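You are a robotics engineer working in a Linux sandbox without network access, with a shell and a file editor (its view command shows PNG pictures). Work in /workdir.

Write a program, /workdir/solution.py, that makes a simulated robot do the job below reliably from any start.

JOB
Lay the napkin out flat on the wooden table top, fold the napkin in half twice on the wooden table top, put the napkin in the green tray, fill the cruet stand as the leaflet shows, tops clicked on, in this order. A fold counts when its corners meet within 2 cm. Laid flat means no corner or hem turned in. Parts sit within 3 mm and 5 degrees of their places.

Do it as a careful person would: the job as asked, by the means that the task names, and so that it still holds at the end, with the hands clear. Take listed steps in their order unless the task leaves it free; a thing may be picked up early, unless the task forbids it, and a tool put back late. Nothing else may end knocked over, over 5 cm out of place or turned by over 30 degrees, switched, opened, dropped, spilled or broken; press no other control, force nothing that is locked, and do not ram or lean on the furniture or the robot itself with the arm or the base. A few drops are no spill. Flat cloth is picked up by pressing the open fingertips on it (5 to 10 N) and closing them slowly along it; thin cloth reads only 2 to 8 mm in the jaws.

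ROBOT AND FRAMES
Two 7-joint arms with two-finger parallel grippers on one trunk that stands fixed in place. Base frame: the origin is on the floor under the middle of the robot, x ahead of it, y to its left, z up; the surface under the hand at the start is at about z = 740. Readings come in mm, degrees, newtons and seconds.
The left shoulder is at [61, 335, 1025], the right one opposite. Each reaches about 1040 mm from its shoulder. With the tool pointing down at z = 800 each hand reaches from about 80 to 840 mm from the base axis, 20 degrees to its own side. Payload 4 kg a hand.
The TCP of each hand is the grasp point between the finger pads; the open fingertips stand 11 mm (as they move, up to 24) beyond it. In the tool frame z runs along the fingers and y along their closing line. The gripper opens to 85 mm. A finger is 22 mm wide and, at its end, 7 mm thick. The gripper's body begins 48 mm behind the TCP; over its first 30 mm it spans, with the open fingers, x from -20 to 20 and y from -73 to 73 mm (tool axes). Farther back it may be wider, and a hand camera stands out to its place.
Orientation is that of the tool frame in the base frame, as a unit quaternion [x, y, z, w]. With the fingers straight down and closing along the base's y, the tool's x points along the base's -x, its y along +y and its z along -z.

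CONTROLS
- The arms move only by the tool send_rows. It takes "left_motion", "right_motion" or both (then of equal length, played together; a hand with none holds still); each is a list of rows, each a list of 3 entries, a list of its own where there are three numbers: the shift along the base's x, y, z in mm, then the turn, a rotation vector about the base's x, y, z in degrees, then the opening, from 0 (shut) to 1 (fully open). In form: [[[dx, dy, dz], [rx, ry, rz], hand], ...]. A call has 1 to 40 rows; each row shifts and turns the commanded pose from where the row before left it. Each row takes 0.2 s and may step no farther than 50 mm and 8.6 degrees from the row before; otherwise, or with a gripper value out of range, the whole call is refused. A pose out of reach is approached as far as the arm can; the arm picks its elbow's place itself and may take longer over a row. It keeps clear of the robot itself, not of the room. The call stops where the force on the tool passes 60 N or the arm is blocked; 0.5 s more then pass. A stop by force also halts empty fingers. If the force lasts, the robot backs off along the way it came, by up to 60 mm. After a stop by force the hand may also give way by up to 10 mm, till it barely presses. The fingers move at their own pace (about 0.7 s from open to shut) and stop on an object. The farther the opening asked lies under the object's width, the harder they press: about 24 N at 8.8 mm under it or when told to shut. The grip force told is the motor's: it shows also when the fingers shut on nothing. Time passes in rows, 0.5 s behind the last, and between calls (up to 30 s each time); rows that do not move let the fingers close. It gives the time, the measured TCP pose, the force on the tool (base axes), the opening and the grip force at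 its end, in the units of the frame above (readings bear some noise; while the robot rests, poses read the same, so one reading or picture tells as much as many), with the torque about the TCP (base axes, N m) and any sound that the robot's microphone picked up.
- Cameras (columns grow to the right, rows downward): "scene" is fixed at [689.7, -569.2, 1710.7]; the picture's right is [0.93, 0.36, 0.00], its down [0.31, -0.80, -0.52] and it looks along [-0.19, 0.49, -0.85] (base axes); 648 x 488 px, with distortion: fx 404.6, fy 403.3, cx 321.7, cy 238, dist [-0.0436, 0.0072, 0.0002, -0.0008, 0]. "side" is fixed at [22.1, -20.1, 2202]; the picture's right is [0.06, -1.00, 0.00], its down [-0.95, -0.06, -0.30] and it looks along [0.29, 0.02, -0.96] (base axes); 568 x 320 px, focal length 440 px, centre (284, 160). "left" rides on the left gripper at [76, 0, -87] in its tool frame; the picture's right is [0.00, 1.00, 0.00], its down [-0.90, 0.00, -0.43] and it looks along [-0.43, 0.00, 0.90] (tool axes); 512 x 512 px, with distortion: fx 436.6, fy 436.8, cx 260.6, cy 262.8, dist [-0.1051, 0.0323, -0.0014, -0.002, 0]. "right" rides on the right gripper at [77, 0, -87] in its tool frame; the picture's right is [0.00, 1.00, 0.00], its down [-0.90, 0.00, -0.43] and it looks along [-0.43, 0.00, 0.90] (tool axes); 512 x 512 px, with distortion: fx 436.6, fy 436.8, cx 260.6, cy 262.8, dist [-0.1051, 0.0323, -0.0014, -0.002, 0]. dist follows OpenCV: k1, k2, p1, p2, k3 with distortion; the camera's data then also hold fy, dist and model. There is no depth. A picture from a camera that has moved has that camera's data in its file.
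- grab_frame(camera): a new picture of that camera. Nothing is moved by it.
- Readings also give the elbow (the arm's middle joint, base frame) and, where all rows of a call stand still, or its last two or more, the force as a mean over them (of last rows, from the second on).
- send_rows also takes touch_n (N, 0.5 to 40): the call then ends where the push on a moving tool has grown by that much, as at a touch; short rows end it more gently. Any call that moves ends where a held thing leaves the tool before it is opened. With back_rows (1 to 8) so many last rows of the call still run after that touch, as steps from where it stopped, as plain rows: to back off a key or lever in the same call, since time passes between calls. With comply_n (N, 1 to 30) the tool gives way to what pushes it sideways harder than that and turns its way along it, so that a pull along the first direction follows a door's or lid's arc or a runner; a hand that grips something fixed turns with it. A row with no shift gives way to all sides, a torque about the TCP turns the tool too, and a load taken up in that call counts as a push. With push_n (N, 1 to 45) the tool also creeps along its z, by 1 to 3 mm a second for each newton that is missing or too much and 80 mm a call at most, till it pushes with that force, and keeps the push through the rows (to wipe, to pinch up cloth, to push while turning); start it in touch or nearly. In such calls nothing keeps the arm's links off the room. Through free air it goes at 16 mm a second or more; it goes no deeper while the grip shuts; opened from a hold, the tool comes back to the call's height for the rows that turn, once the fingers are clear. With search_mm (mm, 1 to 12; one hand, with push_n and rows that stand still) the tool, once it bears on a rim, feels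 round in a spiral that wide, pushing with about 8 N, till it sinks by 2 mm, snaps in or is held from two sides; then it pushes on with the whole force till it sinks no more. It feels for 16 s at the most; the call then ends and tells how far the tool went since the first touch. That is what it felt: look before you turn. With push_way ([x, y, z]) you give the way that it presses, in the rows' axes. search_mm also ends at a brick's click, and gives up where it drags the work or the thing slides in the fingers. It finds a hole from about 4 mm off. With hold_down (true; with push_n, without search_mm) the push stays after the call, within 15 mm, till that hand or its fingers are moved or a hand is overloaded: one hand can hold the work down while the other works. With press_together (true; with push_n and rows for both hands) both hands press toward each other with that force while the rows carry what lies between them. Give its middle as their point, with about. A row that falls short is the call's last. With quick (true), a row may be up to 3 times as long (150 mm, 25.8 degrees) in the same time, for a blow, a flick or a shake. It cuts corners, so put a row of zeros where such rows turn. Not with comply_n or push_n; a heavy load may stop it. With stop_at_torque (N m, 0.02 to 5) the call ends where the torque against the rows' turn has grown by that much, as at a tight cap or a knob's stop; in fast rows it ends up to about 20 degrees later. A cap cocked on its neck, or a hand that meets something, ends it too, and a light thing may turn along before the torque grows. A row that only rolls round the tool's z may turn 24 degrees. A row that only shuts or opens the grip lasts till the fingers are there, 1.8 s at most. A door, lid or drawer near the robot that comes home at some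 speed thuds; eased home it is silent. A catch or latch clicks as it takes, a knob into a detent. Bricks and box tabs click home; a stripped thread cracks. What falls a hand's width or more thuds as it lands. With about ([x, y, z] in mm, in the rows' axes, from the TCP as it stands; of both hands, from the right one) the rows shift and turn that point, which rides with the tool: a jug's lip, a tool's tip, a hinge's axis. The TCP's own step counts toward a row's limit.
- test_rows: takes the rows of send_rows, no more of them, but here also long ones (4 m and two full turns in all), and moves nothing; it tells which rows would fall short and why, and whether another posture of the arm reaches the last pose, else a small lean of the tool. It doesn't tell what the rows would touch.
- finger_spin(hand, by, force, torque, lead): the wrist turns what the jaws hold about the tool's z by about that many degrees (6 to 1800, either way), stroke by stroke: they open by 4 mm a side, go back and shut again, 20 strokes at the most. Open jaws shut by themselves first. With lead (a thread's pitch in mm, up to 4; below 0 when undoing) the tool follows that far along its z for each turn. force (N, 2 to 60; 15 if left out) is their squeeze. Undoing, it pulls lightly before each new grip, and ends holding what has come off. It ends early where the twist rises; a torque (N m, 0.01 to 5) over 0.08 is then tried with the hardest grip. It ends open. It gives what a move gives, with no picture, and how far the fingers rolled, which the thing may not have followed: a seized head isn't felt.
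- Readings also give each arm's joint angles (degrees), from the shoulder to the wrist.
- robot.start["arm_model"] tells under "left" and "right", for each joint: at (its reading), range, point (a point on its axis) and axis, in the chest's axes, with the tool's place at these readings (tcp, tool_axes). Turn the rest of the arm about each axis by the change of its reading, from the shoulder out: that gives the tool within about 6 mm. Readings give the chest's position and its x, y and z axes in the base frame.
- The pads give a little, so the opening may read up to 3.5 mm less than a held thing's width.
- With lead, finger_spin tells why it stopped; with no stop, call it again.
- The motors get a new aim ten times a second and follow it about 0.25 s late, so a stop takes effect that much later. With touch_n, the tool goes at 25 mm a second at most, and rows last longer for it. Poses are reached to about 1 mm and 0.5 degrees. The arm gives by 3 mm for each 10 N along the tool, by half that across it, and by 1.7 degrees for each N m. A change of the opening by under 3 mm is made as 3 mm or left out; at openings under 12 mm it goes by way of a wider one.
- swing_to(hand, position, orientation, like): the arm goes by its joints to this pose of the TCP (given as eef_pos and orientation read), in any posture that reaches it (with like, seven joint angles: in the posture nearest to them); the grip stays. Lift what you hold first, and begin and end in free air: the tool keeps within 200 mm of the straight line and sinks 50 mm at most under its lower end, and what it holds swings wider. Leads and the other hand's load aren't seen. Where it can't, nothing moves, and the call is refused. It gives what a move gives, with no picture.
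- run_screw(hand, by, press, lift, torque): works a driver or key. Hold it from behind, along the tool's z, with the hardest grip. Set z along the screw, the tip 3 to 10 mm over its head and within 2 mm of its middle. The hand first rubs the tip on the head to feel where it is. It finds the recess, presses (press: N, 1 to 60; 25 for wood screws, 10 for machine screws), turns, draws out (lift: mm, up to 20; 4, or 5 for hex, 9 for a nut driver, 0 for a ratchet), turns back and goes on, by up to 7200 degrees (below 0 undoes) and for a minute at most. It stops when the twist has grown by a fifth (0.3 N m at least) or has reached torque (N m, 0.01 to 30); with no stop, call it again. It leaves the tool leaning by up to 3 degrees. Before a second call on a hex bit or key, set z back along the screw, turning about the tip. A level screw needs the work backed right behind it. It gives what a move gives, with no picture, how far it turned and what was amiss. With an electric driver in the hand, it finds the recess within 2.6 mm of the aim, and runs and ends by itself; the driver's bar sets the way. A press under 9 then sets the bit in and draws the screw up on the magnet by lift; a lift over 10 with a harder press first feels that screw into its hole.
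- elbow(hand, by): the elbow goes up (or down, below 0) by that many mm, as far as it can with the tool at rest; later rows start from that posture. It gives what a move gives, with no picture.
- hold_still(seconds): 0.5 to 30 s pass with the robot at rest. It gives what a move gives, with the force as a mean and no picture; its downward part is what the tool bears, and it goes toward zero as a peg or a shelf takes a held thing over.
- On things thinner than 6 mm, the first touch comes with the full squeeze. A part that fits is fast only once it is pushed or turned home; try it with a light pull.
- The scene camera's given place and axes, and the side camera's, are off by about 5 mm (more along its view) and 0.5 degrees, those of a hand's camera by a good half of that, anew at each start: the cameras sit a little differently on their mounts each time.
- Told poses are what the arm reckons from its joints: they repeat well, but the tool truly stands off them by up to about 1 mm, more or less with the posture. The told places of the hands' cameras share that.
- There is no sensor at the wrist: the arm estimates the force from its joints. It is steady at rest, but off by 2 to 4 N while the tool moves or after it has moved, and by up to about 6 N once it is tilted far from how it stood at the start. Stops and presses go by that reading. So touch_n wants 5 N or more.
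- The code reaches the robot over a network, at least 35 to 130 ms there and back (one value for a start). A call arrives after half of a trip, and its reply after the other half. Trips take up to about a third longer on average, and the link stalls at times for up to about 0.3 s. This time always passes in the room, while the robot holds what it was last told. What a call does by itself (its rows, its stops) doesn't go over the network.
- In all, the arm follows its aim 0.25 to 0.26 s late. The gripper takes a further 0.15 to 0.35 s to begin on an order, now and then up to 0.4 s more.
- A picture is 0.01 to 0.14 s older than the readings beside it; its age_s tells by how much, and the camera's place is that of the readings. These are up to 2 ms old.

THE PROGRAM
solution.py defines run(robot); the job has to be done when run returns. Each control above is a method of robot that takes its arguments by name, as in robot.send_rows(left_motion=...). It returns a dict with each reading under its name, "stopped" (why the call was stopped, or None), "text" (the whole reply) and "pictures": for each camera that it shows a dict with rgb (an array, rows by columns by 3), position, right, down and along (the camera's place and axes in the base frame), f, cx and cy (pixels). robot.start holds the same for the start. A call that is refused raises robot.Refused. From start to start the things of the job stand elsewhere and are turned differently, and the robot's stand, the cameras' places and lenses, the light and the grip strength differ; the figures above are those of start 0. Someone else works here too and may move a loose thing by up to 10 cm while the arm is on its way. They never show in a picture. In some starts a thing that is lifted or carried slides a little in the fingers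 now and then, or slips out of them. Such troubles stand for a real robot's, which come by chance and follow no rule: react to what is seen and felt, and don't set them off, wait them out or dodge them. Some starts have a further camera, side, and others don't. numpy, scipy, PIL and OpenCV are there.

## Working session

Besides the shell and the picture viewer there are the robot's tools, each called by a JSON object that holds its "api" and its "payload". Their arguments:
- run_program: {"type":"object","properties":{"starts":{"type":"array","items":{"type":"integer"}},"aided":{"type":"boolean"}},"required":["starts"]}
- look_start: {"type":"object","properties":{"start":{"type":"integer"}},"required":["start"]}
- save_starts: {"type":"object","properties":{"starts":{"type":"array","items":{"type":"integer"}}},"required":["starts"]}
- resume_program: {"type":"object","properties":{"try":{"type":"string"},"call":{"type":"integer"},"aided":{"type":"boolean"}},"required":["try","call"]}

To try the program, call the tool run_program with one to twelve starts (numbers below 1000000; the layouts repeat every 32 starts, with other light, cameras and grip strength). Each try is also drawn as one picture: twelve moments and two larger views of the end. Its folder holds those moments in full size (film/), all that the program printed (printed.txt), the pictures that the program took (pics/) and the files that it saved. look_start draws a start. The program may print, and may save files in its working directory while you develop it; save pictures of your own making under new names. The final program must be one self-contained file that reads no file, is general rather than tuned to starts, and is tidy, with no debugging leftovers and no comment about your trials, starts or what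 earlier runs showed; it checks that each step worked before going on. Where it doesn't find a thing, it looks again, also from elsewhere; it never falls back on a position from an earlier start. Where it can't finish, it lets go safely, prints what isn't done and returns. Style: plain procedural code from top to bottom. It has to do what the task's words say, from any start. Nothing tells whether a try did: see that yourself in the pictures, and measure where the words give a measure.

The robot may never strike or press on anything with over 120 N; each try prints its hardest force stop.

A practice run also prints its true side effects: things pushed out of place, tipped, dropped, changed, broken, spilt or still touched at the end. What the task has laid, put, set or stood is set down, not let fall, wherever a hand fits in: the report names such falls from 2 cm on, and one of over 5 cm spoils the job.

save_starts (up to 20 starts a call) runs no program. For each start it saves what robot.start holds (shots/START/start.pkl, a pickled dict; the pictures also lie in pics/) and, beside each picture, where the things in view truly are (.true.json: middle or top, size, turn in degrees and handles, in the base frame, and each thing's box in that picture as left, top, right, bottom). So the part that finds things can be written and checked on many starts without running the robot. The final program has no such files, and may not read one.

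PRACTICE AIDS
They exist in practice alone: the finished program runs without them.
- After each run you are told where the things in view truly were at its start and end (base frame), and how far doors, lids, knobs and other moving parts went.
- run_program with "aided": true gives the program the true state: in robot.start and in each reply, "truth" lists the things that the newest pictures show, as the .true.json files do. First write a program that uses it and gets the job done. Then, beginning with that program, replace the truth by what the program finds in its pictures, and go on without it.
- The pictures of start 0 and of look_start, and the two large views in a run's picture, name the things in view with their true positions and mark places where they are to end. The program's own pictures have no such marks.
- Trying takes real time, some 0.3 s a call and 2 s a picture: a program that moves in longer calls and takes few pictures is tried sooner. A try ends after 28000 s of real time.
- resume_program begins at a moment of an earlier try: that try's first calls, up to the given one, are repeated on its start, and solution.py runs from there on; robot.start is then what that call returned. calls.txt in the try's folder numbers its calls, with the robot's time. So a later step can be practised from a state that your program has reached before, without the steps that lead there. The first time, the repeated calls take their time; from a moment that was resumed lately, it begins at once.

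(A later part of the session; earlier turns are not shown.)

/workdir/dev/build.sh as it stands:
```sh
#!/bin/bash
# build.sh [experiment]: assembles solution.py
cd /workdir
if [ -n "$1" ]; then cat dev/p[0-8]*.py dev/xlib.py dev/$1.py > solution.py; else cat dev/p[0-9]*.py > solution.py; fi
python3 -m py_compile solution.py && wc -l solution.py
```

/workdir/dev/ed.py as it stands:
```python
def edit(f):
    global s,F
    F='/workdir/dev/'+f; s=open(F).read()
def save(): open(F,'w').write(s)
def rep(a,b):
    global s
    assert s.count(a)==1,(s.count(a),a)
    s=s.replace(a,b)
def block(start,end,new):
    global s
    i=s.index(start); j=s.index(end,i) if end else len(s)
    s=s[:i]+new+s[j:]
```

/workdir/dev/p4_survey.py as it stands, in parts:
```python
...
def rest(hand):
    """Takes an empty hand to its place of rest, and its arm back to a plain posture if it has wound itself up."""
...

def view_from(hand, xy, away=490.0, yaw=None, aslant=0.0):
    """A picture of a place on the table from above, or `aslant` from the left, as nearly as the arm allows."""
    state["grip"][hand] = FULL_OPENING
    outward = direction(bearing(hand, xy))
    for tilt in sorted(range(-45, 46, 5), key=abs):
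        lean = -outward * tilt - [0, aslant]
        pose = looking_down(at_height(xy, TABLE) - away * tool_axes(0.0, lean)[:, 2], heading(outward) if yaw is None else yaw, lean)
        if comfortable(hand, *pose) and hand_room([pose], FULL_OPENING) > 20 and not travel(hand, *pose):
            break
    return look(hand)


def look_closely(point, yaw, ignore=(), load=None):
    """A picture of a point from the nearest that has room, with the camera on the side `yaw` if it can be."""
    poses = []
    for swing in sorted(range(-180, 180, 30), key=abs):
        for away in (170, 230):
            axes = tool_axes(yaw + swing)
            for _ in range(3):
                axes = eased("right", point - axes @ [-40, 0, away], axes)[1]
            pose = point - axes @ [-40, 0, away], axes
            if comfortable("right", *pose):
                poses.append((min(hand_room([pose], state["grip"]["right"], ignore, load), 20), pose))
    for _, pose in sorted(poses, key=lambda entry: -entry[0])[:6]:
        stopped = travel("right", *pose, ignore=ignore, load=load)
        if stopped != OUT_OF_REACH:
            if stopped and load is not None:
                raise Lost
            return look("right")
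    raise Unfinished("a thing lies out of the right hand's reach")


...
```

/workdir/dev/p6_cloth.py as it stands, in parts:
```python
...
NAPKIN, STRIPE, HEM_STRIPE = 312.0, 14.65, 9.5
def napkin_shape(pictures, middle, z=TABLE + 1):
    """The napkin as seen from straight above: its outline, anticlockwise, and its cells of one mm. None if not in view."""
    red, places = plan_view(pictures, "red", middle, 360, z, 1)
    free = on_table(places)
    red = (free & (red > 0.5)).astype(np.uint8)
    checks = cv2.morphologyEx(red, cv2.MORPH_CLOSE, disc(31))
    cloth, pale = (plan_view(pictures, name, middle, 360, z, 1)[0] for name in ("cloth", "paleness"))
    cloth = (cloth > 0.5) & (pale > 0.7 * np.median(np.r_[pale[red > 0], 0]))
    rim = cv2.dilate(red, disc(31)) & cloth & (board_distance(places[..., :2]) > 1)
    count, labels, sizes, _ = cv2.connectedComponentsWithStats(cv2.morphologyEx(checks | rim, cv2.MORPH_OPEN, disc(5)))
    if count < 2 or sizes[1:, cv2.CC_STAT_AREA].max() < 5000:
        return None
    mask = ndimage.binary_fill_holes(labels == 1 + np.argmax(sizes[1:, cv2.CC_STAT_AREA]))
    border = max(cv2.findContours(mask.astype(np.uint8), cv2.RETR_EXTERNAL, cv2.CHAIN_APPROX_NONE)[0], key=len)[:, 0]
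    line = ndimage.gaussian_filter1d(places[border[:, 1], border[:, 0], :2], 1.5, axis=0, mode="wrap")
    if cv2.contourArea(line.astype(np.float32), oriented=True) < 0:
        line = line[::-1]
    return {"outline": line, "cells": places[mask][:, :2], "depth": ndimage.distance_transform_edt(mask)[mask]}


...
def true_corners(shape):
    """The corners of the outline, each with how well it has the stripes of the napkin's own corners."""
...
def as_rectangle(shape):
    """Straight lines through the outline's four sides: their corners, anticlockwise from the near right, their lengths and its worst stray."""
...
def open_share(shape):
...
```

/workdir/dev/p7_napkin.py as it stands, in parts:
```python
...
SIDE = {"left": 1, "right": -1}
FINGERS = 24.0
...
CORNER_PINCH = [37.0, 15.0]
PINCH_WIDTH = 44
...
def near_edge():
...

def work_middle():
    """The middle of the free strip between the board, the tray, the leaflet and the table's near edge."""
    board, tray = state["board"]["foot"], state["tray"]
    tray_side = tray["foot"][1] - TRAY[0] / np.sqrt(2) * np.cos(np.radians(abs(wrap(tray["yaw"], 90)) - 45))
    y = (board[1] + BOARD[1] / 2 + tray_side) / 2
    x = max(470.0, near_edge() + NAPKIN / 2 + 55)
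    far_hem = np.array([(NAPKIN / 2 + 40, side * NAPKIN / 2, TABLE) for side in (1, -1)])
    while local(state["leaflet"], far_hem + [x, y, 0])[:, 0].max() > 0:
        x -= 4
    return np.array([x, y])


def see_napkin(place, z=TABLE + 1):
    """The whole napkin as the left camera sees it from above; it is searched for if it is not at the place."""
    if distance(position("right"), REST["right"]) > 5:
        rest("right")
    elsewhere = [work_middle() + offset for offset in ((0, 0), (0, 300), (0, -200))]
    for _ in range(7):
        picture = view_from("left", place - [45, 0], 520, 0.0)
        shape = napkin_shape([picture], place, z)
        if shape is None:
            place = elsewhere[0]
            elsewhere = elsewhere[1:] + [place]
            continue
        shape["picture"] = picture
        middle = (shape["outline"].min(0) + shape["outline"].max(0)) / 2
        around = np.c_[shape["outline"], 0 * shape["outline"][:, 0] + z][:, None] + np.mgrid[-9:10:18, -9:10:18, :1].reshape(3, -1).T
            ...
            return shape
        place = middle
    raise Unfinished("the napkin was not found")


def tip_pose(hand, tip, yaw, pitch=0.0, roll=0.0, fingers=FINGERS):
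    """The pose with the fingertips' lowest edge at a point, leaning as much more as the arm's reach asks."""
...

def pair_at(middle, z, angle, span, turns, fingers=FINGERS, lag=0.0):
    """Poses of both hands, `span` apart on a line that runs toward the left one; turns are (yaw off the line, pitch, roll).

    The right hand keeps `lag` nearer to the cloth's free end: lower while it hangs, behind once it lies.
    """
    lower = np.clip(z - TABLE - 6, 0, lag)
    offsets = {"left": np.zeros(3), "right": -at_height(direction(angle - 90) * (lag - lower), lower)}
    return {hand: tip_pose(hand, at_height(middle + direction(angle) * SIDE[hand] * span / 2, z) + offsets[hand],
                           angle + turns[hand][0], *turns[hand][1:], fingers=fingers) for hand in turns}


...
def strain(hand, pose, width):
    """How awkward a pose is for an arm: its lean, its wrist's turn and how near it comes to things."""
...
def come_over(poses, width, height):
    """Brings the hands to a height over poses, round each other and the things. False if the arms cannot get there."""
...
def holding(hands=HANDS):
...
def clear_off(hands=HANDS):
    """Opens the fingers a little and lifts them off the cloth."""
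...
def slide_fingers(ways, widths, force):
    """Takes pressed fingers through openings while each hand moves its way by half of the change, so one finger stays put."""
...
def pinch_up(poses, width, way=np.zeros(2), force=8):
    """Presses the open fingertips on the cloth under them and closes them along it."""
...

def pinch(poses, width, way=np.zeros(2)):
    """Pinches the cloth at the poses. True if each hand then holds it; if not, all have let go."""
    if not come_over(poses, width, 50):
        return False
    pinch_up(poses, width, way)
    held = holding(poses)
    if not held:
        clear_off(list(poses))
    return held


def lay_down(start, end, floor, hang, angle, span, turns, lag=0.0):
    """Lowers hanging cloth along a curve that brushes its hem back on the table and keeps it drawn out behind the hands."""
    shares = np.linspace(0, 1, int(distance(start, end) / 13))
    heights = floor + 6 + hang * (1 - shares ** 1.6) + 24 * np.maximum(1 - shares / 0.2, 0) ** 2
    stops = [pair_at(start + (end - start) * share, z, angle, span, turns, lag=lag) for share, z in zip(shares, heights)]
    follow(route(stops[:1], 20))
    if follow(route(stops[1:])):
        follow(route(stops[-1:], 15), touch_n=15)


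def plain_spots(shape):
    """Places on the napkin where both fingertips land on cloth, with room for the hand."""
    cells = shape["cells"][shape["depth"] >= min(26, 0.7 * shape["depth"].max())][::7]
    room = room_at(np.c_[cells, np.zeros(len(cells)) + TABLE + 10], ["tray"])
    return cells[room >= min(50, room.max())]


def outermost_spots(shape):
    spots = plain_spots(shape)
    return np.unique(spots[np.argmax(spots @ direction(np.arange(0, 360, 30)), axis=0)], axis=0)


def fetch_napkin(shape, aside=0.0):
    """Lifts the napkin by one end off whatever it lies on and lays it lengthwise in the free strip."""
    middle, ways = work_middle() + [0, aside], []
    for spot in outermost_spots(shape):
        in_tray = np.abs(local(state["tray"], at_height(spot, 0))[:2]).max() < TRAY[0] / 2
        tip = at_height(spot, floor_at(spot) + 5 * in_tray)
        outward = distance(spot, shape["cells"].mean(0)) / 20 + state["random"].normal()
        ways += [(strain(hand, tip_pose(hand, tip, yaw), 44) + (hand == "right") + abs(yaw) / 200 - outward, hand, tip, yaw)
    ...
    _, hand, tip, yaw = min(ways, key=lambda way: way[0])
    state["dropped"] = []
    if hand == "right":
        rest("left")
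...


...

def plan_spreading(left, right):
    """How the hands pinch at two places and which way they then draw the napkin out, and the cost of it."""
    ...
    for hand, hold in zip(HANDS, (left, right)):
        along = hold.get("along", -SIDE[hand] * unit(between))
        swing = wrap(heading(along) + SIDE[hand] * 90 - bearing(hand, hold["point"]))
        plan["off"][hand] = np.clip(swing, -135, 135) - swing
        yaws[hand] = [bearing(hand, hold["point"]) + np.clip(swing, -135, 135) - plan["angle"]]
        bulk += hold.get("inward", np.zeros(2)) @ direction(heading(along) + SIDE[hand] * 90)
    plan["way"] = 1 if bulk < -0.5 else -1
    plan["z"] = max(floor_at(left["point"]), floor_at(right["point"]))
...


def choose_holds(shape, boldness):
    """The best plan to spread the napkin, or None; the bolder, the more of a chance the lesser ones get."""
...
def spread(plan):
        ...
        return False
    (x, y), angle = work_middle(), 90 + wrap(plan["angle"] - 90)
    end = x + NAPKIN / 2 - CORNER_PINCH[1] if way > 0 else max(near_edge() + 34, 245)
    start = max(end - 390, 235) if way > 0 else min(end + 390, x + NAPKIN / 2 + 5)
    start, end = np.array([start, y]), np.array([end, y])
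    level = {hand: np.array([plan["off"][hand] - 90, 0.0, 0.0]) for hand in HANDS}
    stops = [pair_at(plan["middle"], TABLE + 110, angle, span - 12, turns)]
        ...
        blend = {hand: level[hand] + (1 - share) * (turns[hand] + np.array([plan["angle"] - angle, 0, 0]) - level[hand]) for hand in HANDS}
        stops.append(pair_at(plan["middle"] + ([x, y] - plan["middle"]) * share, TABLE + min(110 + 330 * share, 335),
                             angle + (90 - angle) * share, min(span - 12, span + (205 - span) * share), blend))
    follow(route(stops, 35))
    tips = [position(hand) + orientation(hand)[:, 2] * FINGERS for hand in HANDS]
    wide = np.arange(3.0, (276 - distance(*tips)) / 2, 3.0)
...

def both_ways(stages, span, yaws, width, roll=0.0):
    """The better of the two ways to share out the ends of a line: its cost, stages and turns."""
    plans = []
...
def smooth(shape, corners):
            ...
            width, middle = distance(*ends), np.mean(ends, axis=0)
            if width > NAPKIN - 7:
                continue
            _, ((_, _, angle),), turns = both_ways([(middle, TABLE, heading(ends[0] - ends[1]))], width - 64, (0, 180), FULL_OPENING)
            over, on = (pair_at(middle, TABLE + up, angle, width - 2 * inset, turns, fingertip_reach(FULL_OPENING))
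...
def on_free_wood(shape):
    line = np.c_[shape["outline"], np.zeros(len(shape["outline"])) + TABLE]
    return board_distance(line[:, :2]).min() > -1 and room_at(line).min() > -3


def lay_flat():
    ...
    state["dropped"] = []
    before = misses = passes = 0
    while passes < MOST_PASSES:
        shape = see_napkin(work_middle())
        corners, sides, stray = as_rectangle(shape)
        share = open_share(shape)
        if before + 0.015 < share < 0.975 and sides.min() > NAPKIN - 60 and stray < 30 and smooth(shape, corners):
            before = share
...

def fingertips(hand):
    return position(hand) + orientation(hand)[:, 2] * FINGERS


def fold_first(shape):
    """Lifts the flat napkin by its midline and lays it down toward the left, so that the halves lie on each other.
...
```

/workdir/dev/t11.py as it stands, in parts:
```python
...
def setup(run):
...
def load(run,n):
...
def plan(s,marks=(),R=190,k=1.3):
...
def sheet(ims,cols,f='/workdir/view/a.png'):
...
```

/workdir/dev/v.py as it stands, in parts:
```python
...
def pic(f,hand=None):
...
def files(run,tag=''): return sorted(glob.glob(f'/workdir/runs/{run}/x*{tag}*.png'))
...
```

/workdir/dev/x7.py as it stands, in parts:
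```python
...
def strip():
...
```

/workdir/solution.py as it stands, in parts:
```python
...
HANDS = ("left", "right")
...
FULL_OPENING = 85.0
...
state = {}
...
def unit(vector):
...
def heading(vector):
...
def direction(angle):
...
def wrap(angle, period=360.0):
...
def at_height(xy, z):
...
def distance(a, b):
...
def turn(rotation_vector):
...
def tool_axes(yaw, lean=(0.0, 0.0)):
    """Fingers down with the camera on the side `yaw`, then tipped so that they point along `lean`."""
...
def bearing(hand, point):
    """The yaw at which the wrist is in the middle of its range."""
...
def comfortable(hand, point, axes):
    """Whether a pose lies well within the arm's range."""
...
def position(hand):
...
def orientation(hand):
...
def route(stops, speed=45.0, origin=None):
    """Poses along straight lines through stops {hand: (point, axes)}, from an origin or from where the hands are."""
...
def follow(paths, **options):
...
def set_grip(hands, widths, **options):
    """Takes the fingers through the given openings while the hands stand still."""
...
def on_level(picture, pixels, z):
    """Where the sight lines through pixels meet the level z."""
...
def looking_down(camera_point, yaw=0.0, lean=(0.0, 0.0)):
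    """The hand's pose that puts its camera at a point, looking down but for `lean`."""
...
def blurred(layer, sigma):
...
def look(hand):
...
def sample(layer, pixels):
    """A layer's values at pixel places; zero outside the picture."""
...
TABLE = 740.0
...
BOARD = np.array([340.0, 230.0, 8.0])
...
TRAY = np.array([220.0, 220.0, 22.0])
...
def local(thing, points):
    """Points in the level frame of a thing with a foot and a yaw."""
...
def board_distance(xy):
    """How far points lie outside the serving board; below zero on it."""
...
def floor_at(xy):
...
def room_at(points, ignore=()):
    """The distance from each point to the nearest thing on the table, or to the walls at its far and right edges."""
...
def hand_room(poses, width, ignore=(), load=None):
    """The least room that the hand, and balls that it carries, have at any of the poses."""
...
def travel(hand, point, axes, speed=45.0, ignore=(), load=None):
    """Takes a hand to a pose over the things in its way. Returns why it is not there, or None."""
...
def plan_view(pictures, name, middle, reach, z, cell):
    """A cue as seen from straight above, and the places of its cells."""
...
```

```bash
cd /workdir; mkdir -p dev/old; cp dev/p4_survey.py dev/p6_cloth.py dev/p7_napkin.py dev/old/; cat > /tmp/e.py <<'EOF'
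exec(open('/workdir/dev/ed.py').read())
edit('p4_survey.py')
block('def view_from(','def look_closely(','''def view_from(hand, xy, away=490.0, yaw=None):
    """A picture of a place on the table from as nearly straight above as the arm allows."""
    state["grip"][hand] = FULL_OPENING
    outward = direction(bearing(hand, xy))
    for tilt in sorted(range(-45, 46, 5), key=abs):
        lean = -outward * tilt
        pose = looking_down(at_height(xy, TABLE) - away * tool_axes(0.0, lean)[:, 2], heading(outward) if yaw is None else yaw, lean)
        if comfortable(hand, *pose) and hand_room([pose], FULL_OPENING) > 20 and not travel(hand, *pose):
            break
    return look(hand)


def view_aslant(hand, picture):
    """A second picture of what a picture shows, from some way to one side."""
    aim = on_level(picture, [picture["cx"], picture["cy"]], TABLE)[0]
    for side in (90, 45, 270, 135, 315, 0, 180, 225):
        along = turn(at_height(direction(side + 90), 0) * 20) @ picture["along"]
        pose = looking_down(aim - along * 520, 0.0, unit(along[:2]) * np.degrees(np.arccos(-along[2])))
        if comfortable(hand, *pose) and hand_room([pose], FULL_OPENING) > 20 and not travel(hand, *pose):
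            break
    return look(hand)


''')
save()
edit('p6_cloth.py')
rep('''    return {"outline": line, "cells": places[mask][:, :2], "depth": ndimage.distance_transform_edt(mask)[mask]}
''','''    return {"outline": line, "cells": places[mask][:, :2]}


def add_relief(shape, second):
    """Notes how high the napkin stands everywhere: at that level its checks agree between its picture and a second one."""
    levels, likeness = np.arange(-8.0, 56.0), []
    for z in levels:
        views = [plan_view([picture], "light", shape["cells"].mean(0), 250, TABLE + z, 2)[0] for picture in (shape["picture"], second)]
        one, other = (view - blurred(view, 2.4) for view in views)
        likeness.append(blurred(one * other, 2.4) / np.sqrt((blurred(one ** 2, 2.4) + 2e-4) * (blurred(other ** 2, 2.4) + 2e-4)))
    shape["relief"] = np.where(np.max(likeness, 0) > 0.55, levels[np.argmax(likeness, 0)], 20).astype(np.float32)
    shape["origin"] = shape["cells"].mean(0) - 250
    shape["relief"] -= min(bulge(shape, shape["cells"][::5], 5), 5)


def bulge(shape, points, percent=90):
    """How high the napkin stands at the highest of some points. A single layer lies flat; a fold stands up as a roll."""
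    return float(np.percentile(sample(shape["relief"], (points - shape["origin"])[:, ::-1] / 2), percent))
''')
save()
edit('p7_napkin.py')
block('def work_middle():','def see_napkin(','''def far_edge(y):
    """How far from the robot the spread napkin can lie before it meets the leaflet."""
    x, far_hem = 900.0, np.array([(0, y + side * NAPKIN / 2, TABLE) for side in (1, -1)])
    while local(state["leaflet"], far_hem + [x, 0, 0])[:, 0].max() > 0:
        x -= 4
    return x


def work_middle():
    """The middle of the free strip between the board, the tray, the leaflet and the table's near edge."""
    board, tray = state["board"]["foot"], state["tray"]
    tray_side = tray["foot"][1] - TRAY[0] / np.sqrt(2) * np.cos(np.radians(abs(wrap(tray["yaw"], 90)) - 45))
    y = (board[1] + BOARD[1] / 2 + tray_side) / 2
    return np.array([min(max(470.0, near_edge() + NAPKIN / 2 + 55), far_edge(y) - NAPKIN / 2 - 40), y])


''')
rep('''def pair_at(middle, z, angle, span, turns, fingers=FINGERS, lag=0.0):
    """Poses of both hands, `span` apart on a line that runs toward the left one; turns are (yaw off the line, pitch, roll).

    The right hand keeps `lag` nearer to the cloth's free end: lower while it hangs, behind once it lies.
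    """
    lower = np.clip(z - TABLE - 6, 0, lag)
    offsets = {"left": np.zeros(3), "right": -at_height(direction(angle - 90) * (lag - lower), lower)}
    return {hand: tip_pose(hand, at_height(middle + direction(angle) * SIDE[hand] * span / 2, z) + offsets[hand],
''','''def pair_at(middle, z, angle, span, turns, fingers=FINGERS):
    """Poses of both hands, `span` apart on a line that runs toward the left one; turns are (yaw off the line, pitch, roll)."""
    return {hand: tip_pose(hand, at_height(middle + direction(angle) * SIDE[hand] * span / 2, z),
''')
block('def pinch(poses','def plan_spreading(','''def pinch(poses, width, way=np.zeros(2)):
    """Pinches the cloth at the poses, wider where it slides out. True if each hand then holds it; if not, all have let go."""
    if not come_over(poses, width, 50):
        return False
    pinch_up(poses, width, way)
    missed = {hand: pose for hand, pose in poses.items() if not holding([hand])}
    if missed:
        set_grip(missed, [width + 10])
        pinch_up(missed, width + 10, way)
    held = holding(poses)
    if not held:
        clear_off(list(poses))
    return held


def lay_down(start, end, floor, hang, angle, span, turns):
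    """Lowers hanging cloth along a curve that brushes its hem back on the table and keeps it drawn out behind the hands."""
    shares = np.linspace(0, 1, int(distance(start, end) / 13))
    heights = floor + 6 + hang * (1 - shares ** 1.6) + 24 * np.maximum(1 - shares / 0.2, 0) ** 2
    stops = [pair_at(start + (end - start) * share, z, angle, span, turns) for share, z in zip(shares, heights)]
    follow(route(stops[:1], 20))
    if follow(route(stops[1:])):
        follow(route(stops[-1:], 15), touch_n=15)


def laying_line(way):
    """Where the hands begin and end as they lay the napkin down away from the robot (1) or toward it (-1)."""
    x, y = work_middle()
    end = x + NAPKIN / 2 - CORNER_PINCH[1] if way > 0 else max(near_edge() + 34, 245)
    start = max(end - 390, 235) if way > 0 else min(end + 390, far_edge(y) - 8)
    return np.array([start, y]), np.array([end, y])


def hold_at(shape, point, along, inward, worth, red=None):
    """A place to pinch along a hem. It is worth less where the cloth is not flat: layers that are pinched together cling."""
    patch = point + np.mgrid[-30:31:4, -10:11:4].reshape(2, -1).T @ np.array([along, inward])
    return {"point": point, "along": along, "inward": inward, "red": red, "worth": worth - 0.06 * max(bulge(shape, patch) - 5, 0)}


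def possible_holds(shape):
    """Corners and stretches of the outline, each as held for the hem that leaves it anticlockwise and for the one that leaves clockwise."""
    holds, line = [], shape["outline"]
    for corner in true_corners(shape):
        if corner["score"] > 0.27:
            holds.append([hold_at(shape, corner["point"] + CORNER_PINCH @ corner["hems"][::sense], *corner["hems"][::sense],
                                  0.45 + min(corner["score"], 0.6), corner["red"][::sense]) for sense in (1, -1)])
    for behind, point, ahead in zip(*(np.roll(line, step, axis=0)[::16] for step in (30, 0, -30))):
        along, middle = unit(ahead - behind), (ahead + behind) / 2
        inward = direction(heading(along) + 90)
        holds.append([hold_at(shape, middle + inward * CORNER_PINCH[1], sense * along, inward, 0.55 - distance(point, middle) / 25)
                      for sense in (1, -1)])
    return holds


def fetch_napkin(shape):
    """Lifts the napkin with one hand off whatever it lies on and lays it lengthwise in the free strip."""
    ways = []
    for hold, _ in possible_holds(shape):
        on_tray = np.abs(local(state["tray"], at_height(hold["point"], 0))[:2]).max() < TRAY[0] / 2
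        tip, worth = at_height(hold["point"], floor_at(hold["point"]) + 5 * on_tray), hold["worth"] + 0.08 * state["random"].normal()
        for hand in HANDS:
            for way in (1, -1):
                yaw = heading(-way * hold["inward"])
                ways.append((strain(hand, tip_pose(hand, tip, yaw), PINCH_WIDTH) + (hand == "right") - 15 * worth, hand, tip, yaw, way))
    _, hand, tip, yaw, way = min(ways, key=lambda entry: entry[0])
    if hand == "right":
        rest("left")
    if pinch({hand: tip_pose(hand, tip, yaw)}, PINCH_WIDTH):
        turns, (start, end) = {hand: (0.0, 0.0, 0.0)}, laying_line(way)
        lifted = tip[:2] + (shape["cells"].mean(0) - tip[:2]) * 0.6
        follow(route([{hand: tip_pose(hand, at_height(lifted, TABLE + 370), yaw)}, pair_at(start, TABLE + 370, 0, 0, turns)], 35))
        lay_down(start, end, TABLE + 10, 335, 0, 0, turns)
        clear_off([hand])


def share_a_hem(first, second):
    """Whether two holds are corners whose stripes tell that one hem runs between them."""
    return bool(first["red"] and second["red"]) and first["red"][0] == second["red"][0] and first["red"][1] != second["red"][1]


def ways_to_hold(shape):
    """Pairs of places to lift the napkin by, with their worth: best are two of its corners that share a hem."""
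    holds, ways = [pair for pair in possible_holds(shape) if max(hold["worth"] for hold in pair) > 0.2], []
    for first, _ in holds:
        for _, second in holds:
            between = second["point"] - first["point"]
            if 135 < np.linalg.norm(between) < NAPKIN - 40 and min(first["worth"], second["worth"]) > 0.2:
                facing = (first["along"] - second["along"]) @ unit(between) / 2
                worth = first["worth"] + second["worth"] + (0.3 + open_share(shape) ** 2) * facing + np.linalg.norm(between) / 1000
                ways.append((worth + 0.35 * share_a_hem(first, second), first, second))
    return ways


''')
rep('''        along = hold.get("along", -SIDE[hand] * unit(between))
        swing = wrap(heading(along) + SIDE[hand] * 90 - bearing(hand, hold["point"]))
''','''        swing = wrap(heading(hold["along"]) + SIDE[hand] * 90 - bearing(hand, hold["point"]))
''')
rep('''        bulk += hold.get("inward", np.zeros(2)) @ direction(heading(along) + SIDE[hand] * 90)
''','''        bulk += hold["inward"] @ direction(heading(hold["along"]) + SIDE[hand] * 90)
''')
rep('''[:24]:''','''[:60]:''')
rep('''    (x, y), angle = work_middle(), 90 + wrap(plan["angle"] - 90)
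    end = x + NAPKIN / 2 - CORNER_PINCH[1] if way > 0 else max(near_edge() + 34, 245)
    start = max(end - 390, 235) if way > 0 else min(end + 390, x + NAPKIN / 2 + 5)
    start, end = np.array([start, y]), np.array([end, y])
''','''    (start, end), angle = laying_line(way), 90 + wrap(plan["angle"] - 90)
''')
rep('''plan["middle"] + ([x, y] - plan["middle"]) * share''','''plan["middle"] + (work_middle() - plan["middle"]) * share''')
block('''    tips = [position(hand) + orientation(hand)[:, 2] * FINGERS for hand in HANDS]''','def both_ways(','''    wide = np.arange(3.0, (276 - distance(*map(fingertips, HANDS))) / 2, 3.0)
    if len(wide) and holding():
        follow({hand: [(position(hand) + [0, SIDE[hand] * step, 0], orientation(hand)) for step in wide] for hand in HANDS}, touch_n=6)
    span = distance(*map(fingertips, HANDS)) - 4
    lay_down(start, end - [way * 12, 0], TABLE + 30, 254, 90, span, level)
    comb_out(end, way, span, level)
    if span < 255 and share_a_hem(*plan["holds"].values()):
        set_grip(HANDS, [0] * 4, push_n=4)
        slide_fingers({hand: np.array([0.0, SIDE[hand]]) for hand in HANDS}, [13, 28, *[PINCH_WIDTH] * 3], 4)
    clear_off()
    return True


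def comb_out(end, way, span, turns):
    """Touches down moving inward and back, which brushes the tips that hang beside the fingers outward on the table."""
    follow(route([pair_at(end - [way * back, 0], TABLE + z, 90, span - narrower, turns)
                  for back, z, narrower in ((14, 24, 10), (22, 7, 36), (22, 7, 36), (0, 7, 0))], 7))


''')
rep('''def fingertips(hand):
    return position(hand) + orientation(hand)[:, 2] * FINGERS


''','')
rep('''def pair_at(''','''def fingertips(hand):
    return position(hand) + orientation(hand)[:, 2] * FINGERS


def pair_at(''')
rep('''            if width > NAPKIN - 7:
                continue
''','''            hems = [end + unit(middle - end) * 9 + np.mgrid[-6:7:3, -6:7:3].reshape(2, -1).T for end in ends]
            if width > NAPKIN - 7 or max(bulge(shape, hem, 60) for hem in hems) > 7:
                continue
''')
rep('''    return board_distance(line[:, :2]).min() > -1 and room_at(line).min() > -3
''','''    return board_distance(line[:, :2]).min() > -5 and room_at(line).min() > -5
''')
rep('''    state["dropped"] = []
    before = misses''','''    before = misses''')
rep('''        shape = see_napkin(work_middle())
        corners, sides, stray = as_rectangle(shape)
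''','''        shape = see_napkin(work_middle())
        add_relief(shape, view_aslant("left", shape["picture"]))
        corners, sides, stray = as_rectangle(shape)
''')
save()
EOF
python3 /tmp/e.py && dev/build.sh && python3 -m pyflakes solution.py 2>/dev/null | head
python3 - <<'EOF'
import sys; sys.path.insert(0,'/workdir/dev')
__name__='x'; exec(open('/workdir/dev/t11.py').read())
ims=[]
for run in ('062_start162','062_start187','062_start177'):
    setup(run); F=files(run); n=[i for i,f in enumerate(F) if 'see_nap' in f][-1]; s=load(run,n+1); state['random']=np.random.default_rng(0)
    t=time.time(); add_relief(s,pic(F[-1])); H=possible_holds(s); p=choose_holds(s,0); print(run,round(time.time()-t,1),[(round(a['worth'],2),round(b['worth'],2),a['red']) for a,b in H if a['red']],p and [(round(h['worth'],2),h['red']) for h in p['holds'].values()],p and p['way'])
    M=[(a['point']-a['along']*6,a['point']+a['along']*6,(0,255,255) if a['worth']>0.2 else (0,0,0)) for a,b in H]
    if p: M+=[(h['point']-h['along']*22,h['point']+h['along']*22,(0,255,0)) for h in p['holds'].values()]
    ims.append(plan(s,M))
sheet(ims,3)
EOF
```

```text
2046 solution.py
062_start162 0.7 [(0.49, 0.75, (1, 1)), (-0.04, -0.48, (0, 1)), (-0.45, -0.01, (1, 0))] [(0.75, (1, 1)), (0.23, None)] 1
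062_start187 0.7 [(0.38, 0.07, (1, 0)), (-0.13, -0.89, (0, 0)), (-0.3, -0.15, (1, 0)), (-0.88, -0.34, (0, 0))] None None
062_start177 0.6 [(0.85, -0.67, (1, 0)), (-0.73, -0.02, (0, 1)), (-0.77, -0.2, (1, 1)), (-0.78, -0.77, (0, 0))] None None
```

View /workdir/view/a.png

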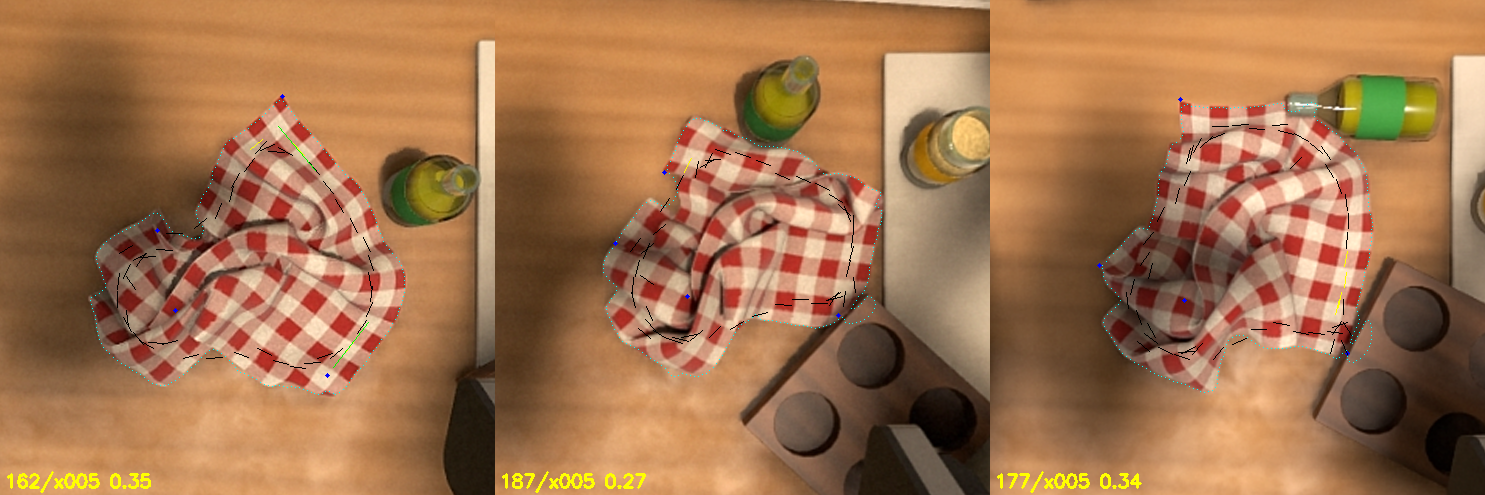

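```bash
cd /workdir; cat > dev/t17.py <<'EOF'
import sys; sys.path.insert(0,'/workdir/dev')
__name__='x'; exec(open('/workdir/dev/t11.py').read())
def hmap(s,R=190,k=1.3):
    o=np.arange(-R,R,1/k); mid=(s['outline'].min(0)+s['outline'].max(0))/2; P=np.stack(np.meshgrid(mid[0]-o,mid[1]-o,indexing='ij'),-1)
    h=sample(s['relief'],(P-s['origin'])[...,::-1]/2); im=cv2.applyColorMap(np.clip((h+2)*10,0,255).astype(np.uint8),cv2.COLORMAP_TURBO)
    px=lambda q:(int(round((mid[1]-q[1]+R)*k)),int(round((mid[0]-q[0]+R)*k)))
    for q in s['outline'][::2]: cv2.circle(im,px(q),0,(255,255,255),-1)
    for i in range(0,24,4): im[-20:,i*12:i*12+48]=cv2.applyColorMap(np.uint8([[(i+2)*10]]),cv2.COLORMAP_TURBO)[0,0]; cv2.putText(im,str(i),(i*12+10,im.shape[0]-4),0,0.5,(255,255,255),1)
    return im
EOF
python3 - <<'EOF'
exec(open('/workdir/dev/t17.py').read())
ims=[]
for run in ('062_start162','062_start187','062_start177'):
    setup(run); F=files(run); n=[i for i,f in enumerate(F) if 'see_nap' in f][-1]; s=load(run,n+1); add_relief(s,pic(F[-1])); ims.append(hmap(s)); print(np.array(s['truth']['own_corners'])[:,2]-740)
sheet(ims,3)
EOF
```

```text
[ 1. 48.  1.  1.]
[ 1.  8.  3. 27.]
[ 1. 10.  1.  1.]
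```

View /workdir/view/a.png

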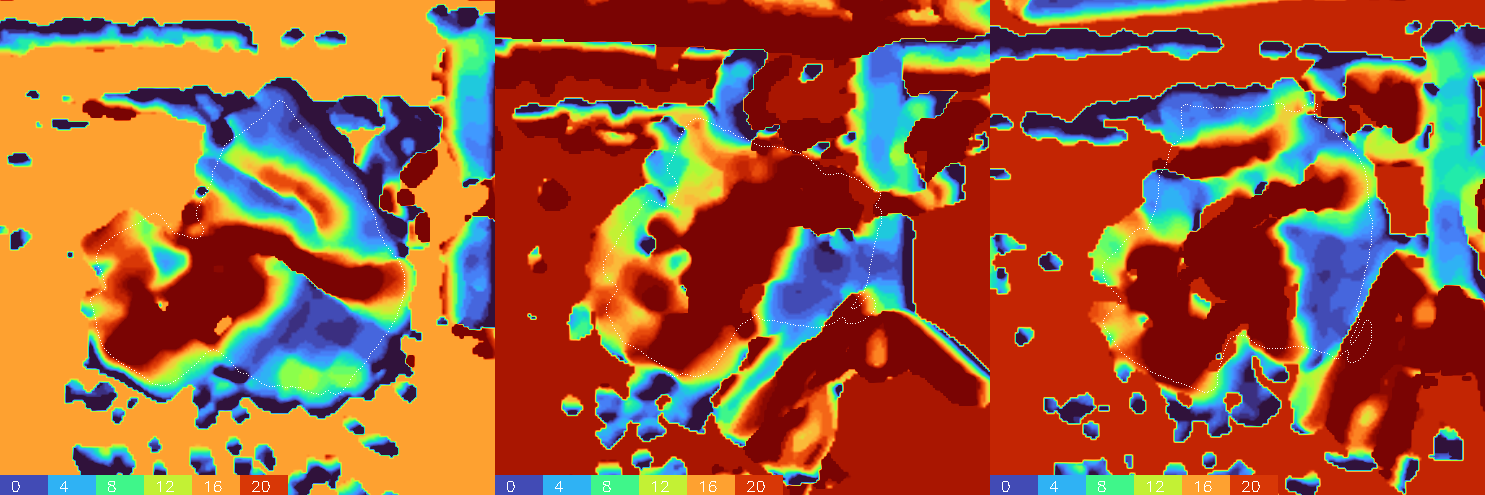

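```bash
cd /workdir; cat > /tmp/e.py <<'EOF'
exec(open('/workdir/dev/ed.py').read())
edit('p7_napkin.py')
rep('np.mgrid[-30:31:4, -10:11:4]','np.mgrid[-28:29:4, -12:5:4]')
save()
edit('p6_cloth.py')
rep('percent=90','percent=85')
save()
EOF
python3 /tmp/e.py; python3 - <<'EOF'
exec(open('/workdir/dev/t17.py').read())
ims=[]
for run in ('062_start162','062_start187','062_start177'):
    setup(run); F=files(run); n=[i for i,f in enumerate(F) if 'see_nap' in f][-1]; s=load(run,n+1); state['random']=np.random.default_rng(0)
    t=time.time(); add_relief(s,pic(F[-1])); H=possible_holds(s); p=choose_holds(s,0); C=np.array(s['truth']['own_corners'])[:,:2]
    print(run,[(round(c['score'],2),int(np.argmin(D)),round(D.min())) for c in true_corners(s) for D in [np.linalg.norm(C-c['point'],axis=1)]],[(round(a['worth'],2),round(b['worth'],2),a['red']) for a,b in H if a['red']],[round(a['worth'],2) for a,b in H if not a['red'] and a['worth']>0],p and [(round(h['worth'],2),h['red']) for h in p['holds'].values()],p and p['way'])
EOF
```

```text
062_start162 [(0.26, 3, 24), (0.46, 2, 2), (0.39, 1, 16), (0.43, 1, 58), (0.19, 0, 69)] [(0.58, 0.91, (1, 1)), (-0.0, -0.36, (0, 1)), (-0.38, 0.04, (1, 0))] [0.0, 0.24, 0.2, 0.15, 0.48, 0.51, 0.01, 0.05, 0.2] [(0.91, (1, 1)), (0.24, None)] 1
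062_start187 [(0.22, 0, 65), (0.05, 3, 34), (0.17, 3, 99), (0.58, 2, 50), (0.41, 2, 21), (0.39, 1, 26), (0.3, 1, 60)] [(0.44, 0.12, (1, 0)), (0.14, -0.76, (0, 0)), (-0.29, 0.17, (1, 0)), (-0.72, -0.32, (0, 0))] [0.36, 0.07, 0.1] None None
062_start177 [(0.11, 0, 76), (0.4, 3, 5), (0.04, 3, 27), (0.3, 2, 102), (0.42, 2, 3), (0.26, 1, 5), (0.37, 1, 51)] [(0.85, -0.49, (1, 0)), (0.31, 0.17, (0, 1)), (-0.72, 0.22, (1, 1)), (-0.63, -0.71, (0, 0))] [0.5, 0.5, 0.47, 0.19, 0.09, 0.22] [(0.22, (1, 1)), (0.85, (1, 0))] 1
```

```bash
cd /workdir; grep -n "def park_stand" -A48 dev/p5_parts.py; grep -n "def persist" -A16 dev/p5_parts.py; grep -n "def park_part" -A12 dev/p5_parts.py; cat dev/mock2.py | head -40; cat dev/m4.py
```

```text
321:def park_stand():
322-    """Takes the stand by two opposite wells and sets it level, clear of the work area."""
323-    for _ in range(3):
324-        point = state["stand"]["foot"] + UP * 31
325-        poses = [eased("right", point, tool_axes(state["stand"]["yaw"] + 45 + 90 * quarter)) for quarter in range(4)]
326-        poses = [pose for pose in poses if comfortable("right", *pose)]
327-        axes = max(poses, key=lambda pose: min(hand_room([pose], FULL_OPENING, ["stand"]), 12)
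328-                   - abs(wrap(yaw_and_lean(pose[1])[0] - bearing("right", point))) / 40)[1]
329-        state["grip"]["right"] = FULL_OPENING
330-        locate_stand(yaw_and_lean(axes)[0])
331-        if stand_is_parked():
332-            return
333-        stand = state["stand"]
334-        yaw = stand["yaw"] + 45 + 90 * round((yaw_and_lean(axes)[0] - stand["yaw"] - 45) / 90)
335-        point, axes = eased("right", stand["foot"] + UP * 31, tool_axes(yaw))
336-        point = at_height(point - 20 * axes[:, 2], point[2])
337-        if travel("right", point + UP * 35, axes):
338-            raise Lost
339-        move("right", point + UP * 12, speed=10)
340-        move("right", point, speed=5, touch_n=8)
341-        if position("right")[2] > point[2] + 4:
342-            raise Lost
343-        set_grip(["right"], [0])
344-        if abs(opening("right") - 50.5) > 4:
345-            raise Lost
346-        hold = position("right")[2] - stand["foot"][2]
347-        load = np.array([(x, y, hold - 16, 15) for x in range(-80, 81, 16) for y in range(-80, 81, 16) if abs(x) + abs(y) <= 80], float)
348-        carry_on(shift(["right"], UP * 16, 8))
349-        for spot in free_spots(stand["foot"], 94, ["stand"], 105)[:200:20]:
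350-            if travel("right", spot + UP * (hold + 16), axes, 20, ["stand"], load) != OUT_OF_REACH:
351-                break
352-        shift(["right"], UP * (TABLE + hold - 8 - position("right")[2]), 4, touch_n=6)
353-        stand["foot"] = position("right") - UP * hold
354-        set_grip(["right"], [62])
355-        withdraw("right", 50)
356-    raise Unfinished("the stand could not be set aside")
357-
358-
359-def fill_stand():
360-    """The leaflet's order: cruets, shakers, pourers, tops."""
361-    rest("left")
362-    survey()
363-    persist(park_stand)
364-    for name in KINDS:
365-        if name in CAPS and CAPS[name] not in state["placed"]:
366-            print(f"Not done: mounting the {name} (its bottle is not in the stand)")
367-        else:
368-            attempt(f"mounting the {name}", persist, mount, name)
253:def persist(step, *arguments):
254-    for _ in range(5):
255-        try:
256-            return step(*arguments)
257-        except Lost:
258-            recover()
259-    raise Unfinished(f"{step.__name__.replace('_', ' ')} failed again and again")
260-
261-
262-def sits_in_place(name):
263-    """Whether any of a few looks from outside the stand shows the part in its place."""
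264-    seat, kind = seat_of(name), KINDS[name]
265-    feet = seat + np.mgrid[-4:5, -4:5, :1].reshape(3, -1).T
266-    for swing in (0, 60, -60):
267-        picture = look_closely(seat + UP * MIDDLE[kind], heading(seat - state["stand"]["foot"]) + swing)
268-        match, in_view = part_match(picture, name, feet, np.tile(UP, (len(feet), 1)), 1.0)
269-        if (match * (in_view > 0.5)).max() > SEATED[kind]:
309:def park_part(name):
310-    if name in state and in_work_area(name):
311-        set_aside(pick_up(name, False), 50)
312-
313-
314-def stand_is_parked():
315-    stand = state["stand"]
316-    corners = stand["foot"][:2] + direction(stand["yaw"] + 45 + np.arange(4) * 90).T * STAND[0] / np.sqrt(2)
317-    level = board_distance(stand["foot"][:2]) < -25 or board_distance(corners).min() > 2 and board_distance(stand["foot"][:2]) > 68
318-    return level and outside_work_area(corners).min() > 5 and 355 < distance(stand["foot"], SHOULDER["right"]) < 560
319-
320-
321-def park_stand():
import sys
src=open('/workdir/dev/mock.py').read().split('ORIG={k')[0]; exec(src)
np.set_printoptions(suppress=True,linewidth=200,precision=0)
class R2(Robot):
    def send_rows(s,**k):
        hs=[h for h in HANDS if h+'_motion' in k]
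        for i in range(len(k[hs[0]+'_motion'])):
            for h in hs:
                d,r,o=k[h+'_motion'][i]; assert np.linalg.norm(d)<=50.01 and np.linalg.norm(r)<=8.6,(d,r)
                s.P[h]=s.P[h]+d; s.A[h]=turn(r)@s.A[h]; s.o[h]=max(o*85,2.9)
                w,q=arm_shape(h,s.P[h],s.A[h]); sw=abs(wrap(yaw_and_lean(s.A[h])[0]-bearing(h,s.P[h])))
                M=s.M; M['reach']=max(M['reach'],w); M['near']=min(M['near'],w); M['q2']=min(M['q2'],q); M['swing']=max(M['swing'],sw); rm=hand_room([(s.P[h],s.A[h])],s.o[h],s.ign); M['at']=(h[0],s.P[h].round().tolist()) if rm<M['room'] else M['at']; M['room']=min(M['room'],rm)
                if s.P[h][2]<800: M['lean']=max(M['lean'],np.linalg.norm(yaw_and_lean(s.A[h])[1]))
            s.M['gap']=min(s.M['gap'],gap_between({h:(s.P[h],s.A[h]) for h in HANDS},max(s.o.values()))); s.t+=0.2
        s.t+=0.6; return s.reply()
def stage(R,name,f,*a):
    R.ign=['tray'] if name=='tr' else []; R.M=dict(at=0,reach=0,near=999,q2=99,swing=0,room=99,gap=999,lean=0); t=R.t; t0=time.time(); f(*a); M=R.M
    bad=[f'{k}{M[k]:.0f}' for k,b in(('reach',M['reach']>724),('near',M['near']<250),('q2',M['q2']<6),('swing',M['swing']>148),('room',M['room']<1),('gap',M['gap']<38),('lean',M['lean']>19)) if b]
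    return f"{name}[{R.t-t:.0f}s {' '.join(bad)}{M['at'] if M['room']<1 else ''}{TURNS[-1] if name in('tr','f2','s0') and TURNS else ''}]"
def square(m,a,b): return np.array([m+[-a,-b],m+[a,-b],m+[a,b],m+[-a,b]],float)
def shape_of(C):
    L=np.vstack([np.linspace(a,b,200,endpoint=False) for a,b in zip(C,np.roll(C,-1,0))]); g=np.stack(np.meshgrid(np.arange(C[:,0].min(),C[:,0].max(),2),np.arange(C[:,1].min(),C[:,1].max(),2)),-1).reshape(-1,2)
    return {'outline':L,'cells':g,'depth':np.array([cv2.pointPolygonTest(C.astype(np.float32),q.tolist(),True) for q in g]),'picture':None}
def see(place,z=0):
    rest('right'); view_from('left',place-[45,0],520,0.0); return shape_of(square(place,78,78))
TURNS=[]; _pa=pinch
def _p(poses,*a):
    TURNS.append(''.join(f" {h[0]}{yaw_and_lean(p[1])[0]:.0f}/{np.linalg.norm(yaw_and_lean(p[1])[1]):.0f}" for h,p in poses.items())); return _pa(poses,*a)
G['pinch']=_p; G['hem_middle']=lambda p,a,b:(a+b)/2; G['see_napkin']=see; G['look']=lambda h:None

import os
if os.environ.get('XP'):
    src=open('/workdir/dev/'+os.environ['XP']).read()
    for name in ('draw_top_layer','fold_second'):
        i=src.index('def '+name); j=src.index('\ndef ',i+5); exec(src[i:j],G); globals()[name]=G[name]
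    G.update(ply=lambda *a:0,log=lambda *a:0,X={'pitch':14,'width':48},true_margin=lambda s,c=[0]:(c.__setitem__(0,c[0]+1),(9,2)[c[0]%2])[1])
    G['see_napkin']=lambda p,z=0:(see(p),shape_of(square(p,156,78)))[1]
for n in (map(int,sys.argv[1:]) if len(sys.argv)>1 else range(32)):
    R=R2(n); state.clear(); state.update(robot=R,reply=R.start,grip={h:85. for h in HANDS},cameras={},placed=[],clicks=0,random=np.random.default_rng(0),dropped=[])
    for k in('board','tray','leaflet'): state[k]=R.T[k]
import sys
exec(open('/workdir/dev/mock2.py').read().split('import os\n')[0])
FIXT={}
for n in (map(int,sys.argv[1:]) if len(sys.argv)>1 else range(32)):
    R=R2(n); state.clear(); state.update(robot=R,reply=R.start,grip={h:85. for h in HANDS},cameras={},placed=[],clicks=0,random=np.random.default_rng(0),dropped=[])
    for k in('board','tray','leaflet'): state[k]=R.T[k]
    for h in HANDS: R.P[h]=REST[h].copy(); R.A[h]=tool_axes(0)
    state['reply']=R.reply(); m=work_middle(); out=[]; t0=time.time(); S=[shape_of(square(m+[-78,55],78,78))]
    stage(R,'',see,m+[-78,55])
    out.append(stage(R,'sl',lambda:S.append(slide_to_tray(S[0]))))
    C=S[1]['outline'].mean(0); C=C+(square(0*C,78,78)@turn([0,0,-wrap(state['tray']['yaw'],90)])[:2,:2])
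    out.append(stage(R,'tr',put_in_tray,shape_of(C)))
    print(n,state['tray']['foot'][:2],round(wrap(state['tray']['yaw'],90)),C.mean(0),near_edge(),*out,flush=True)
```

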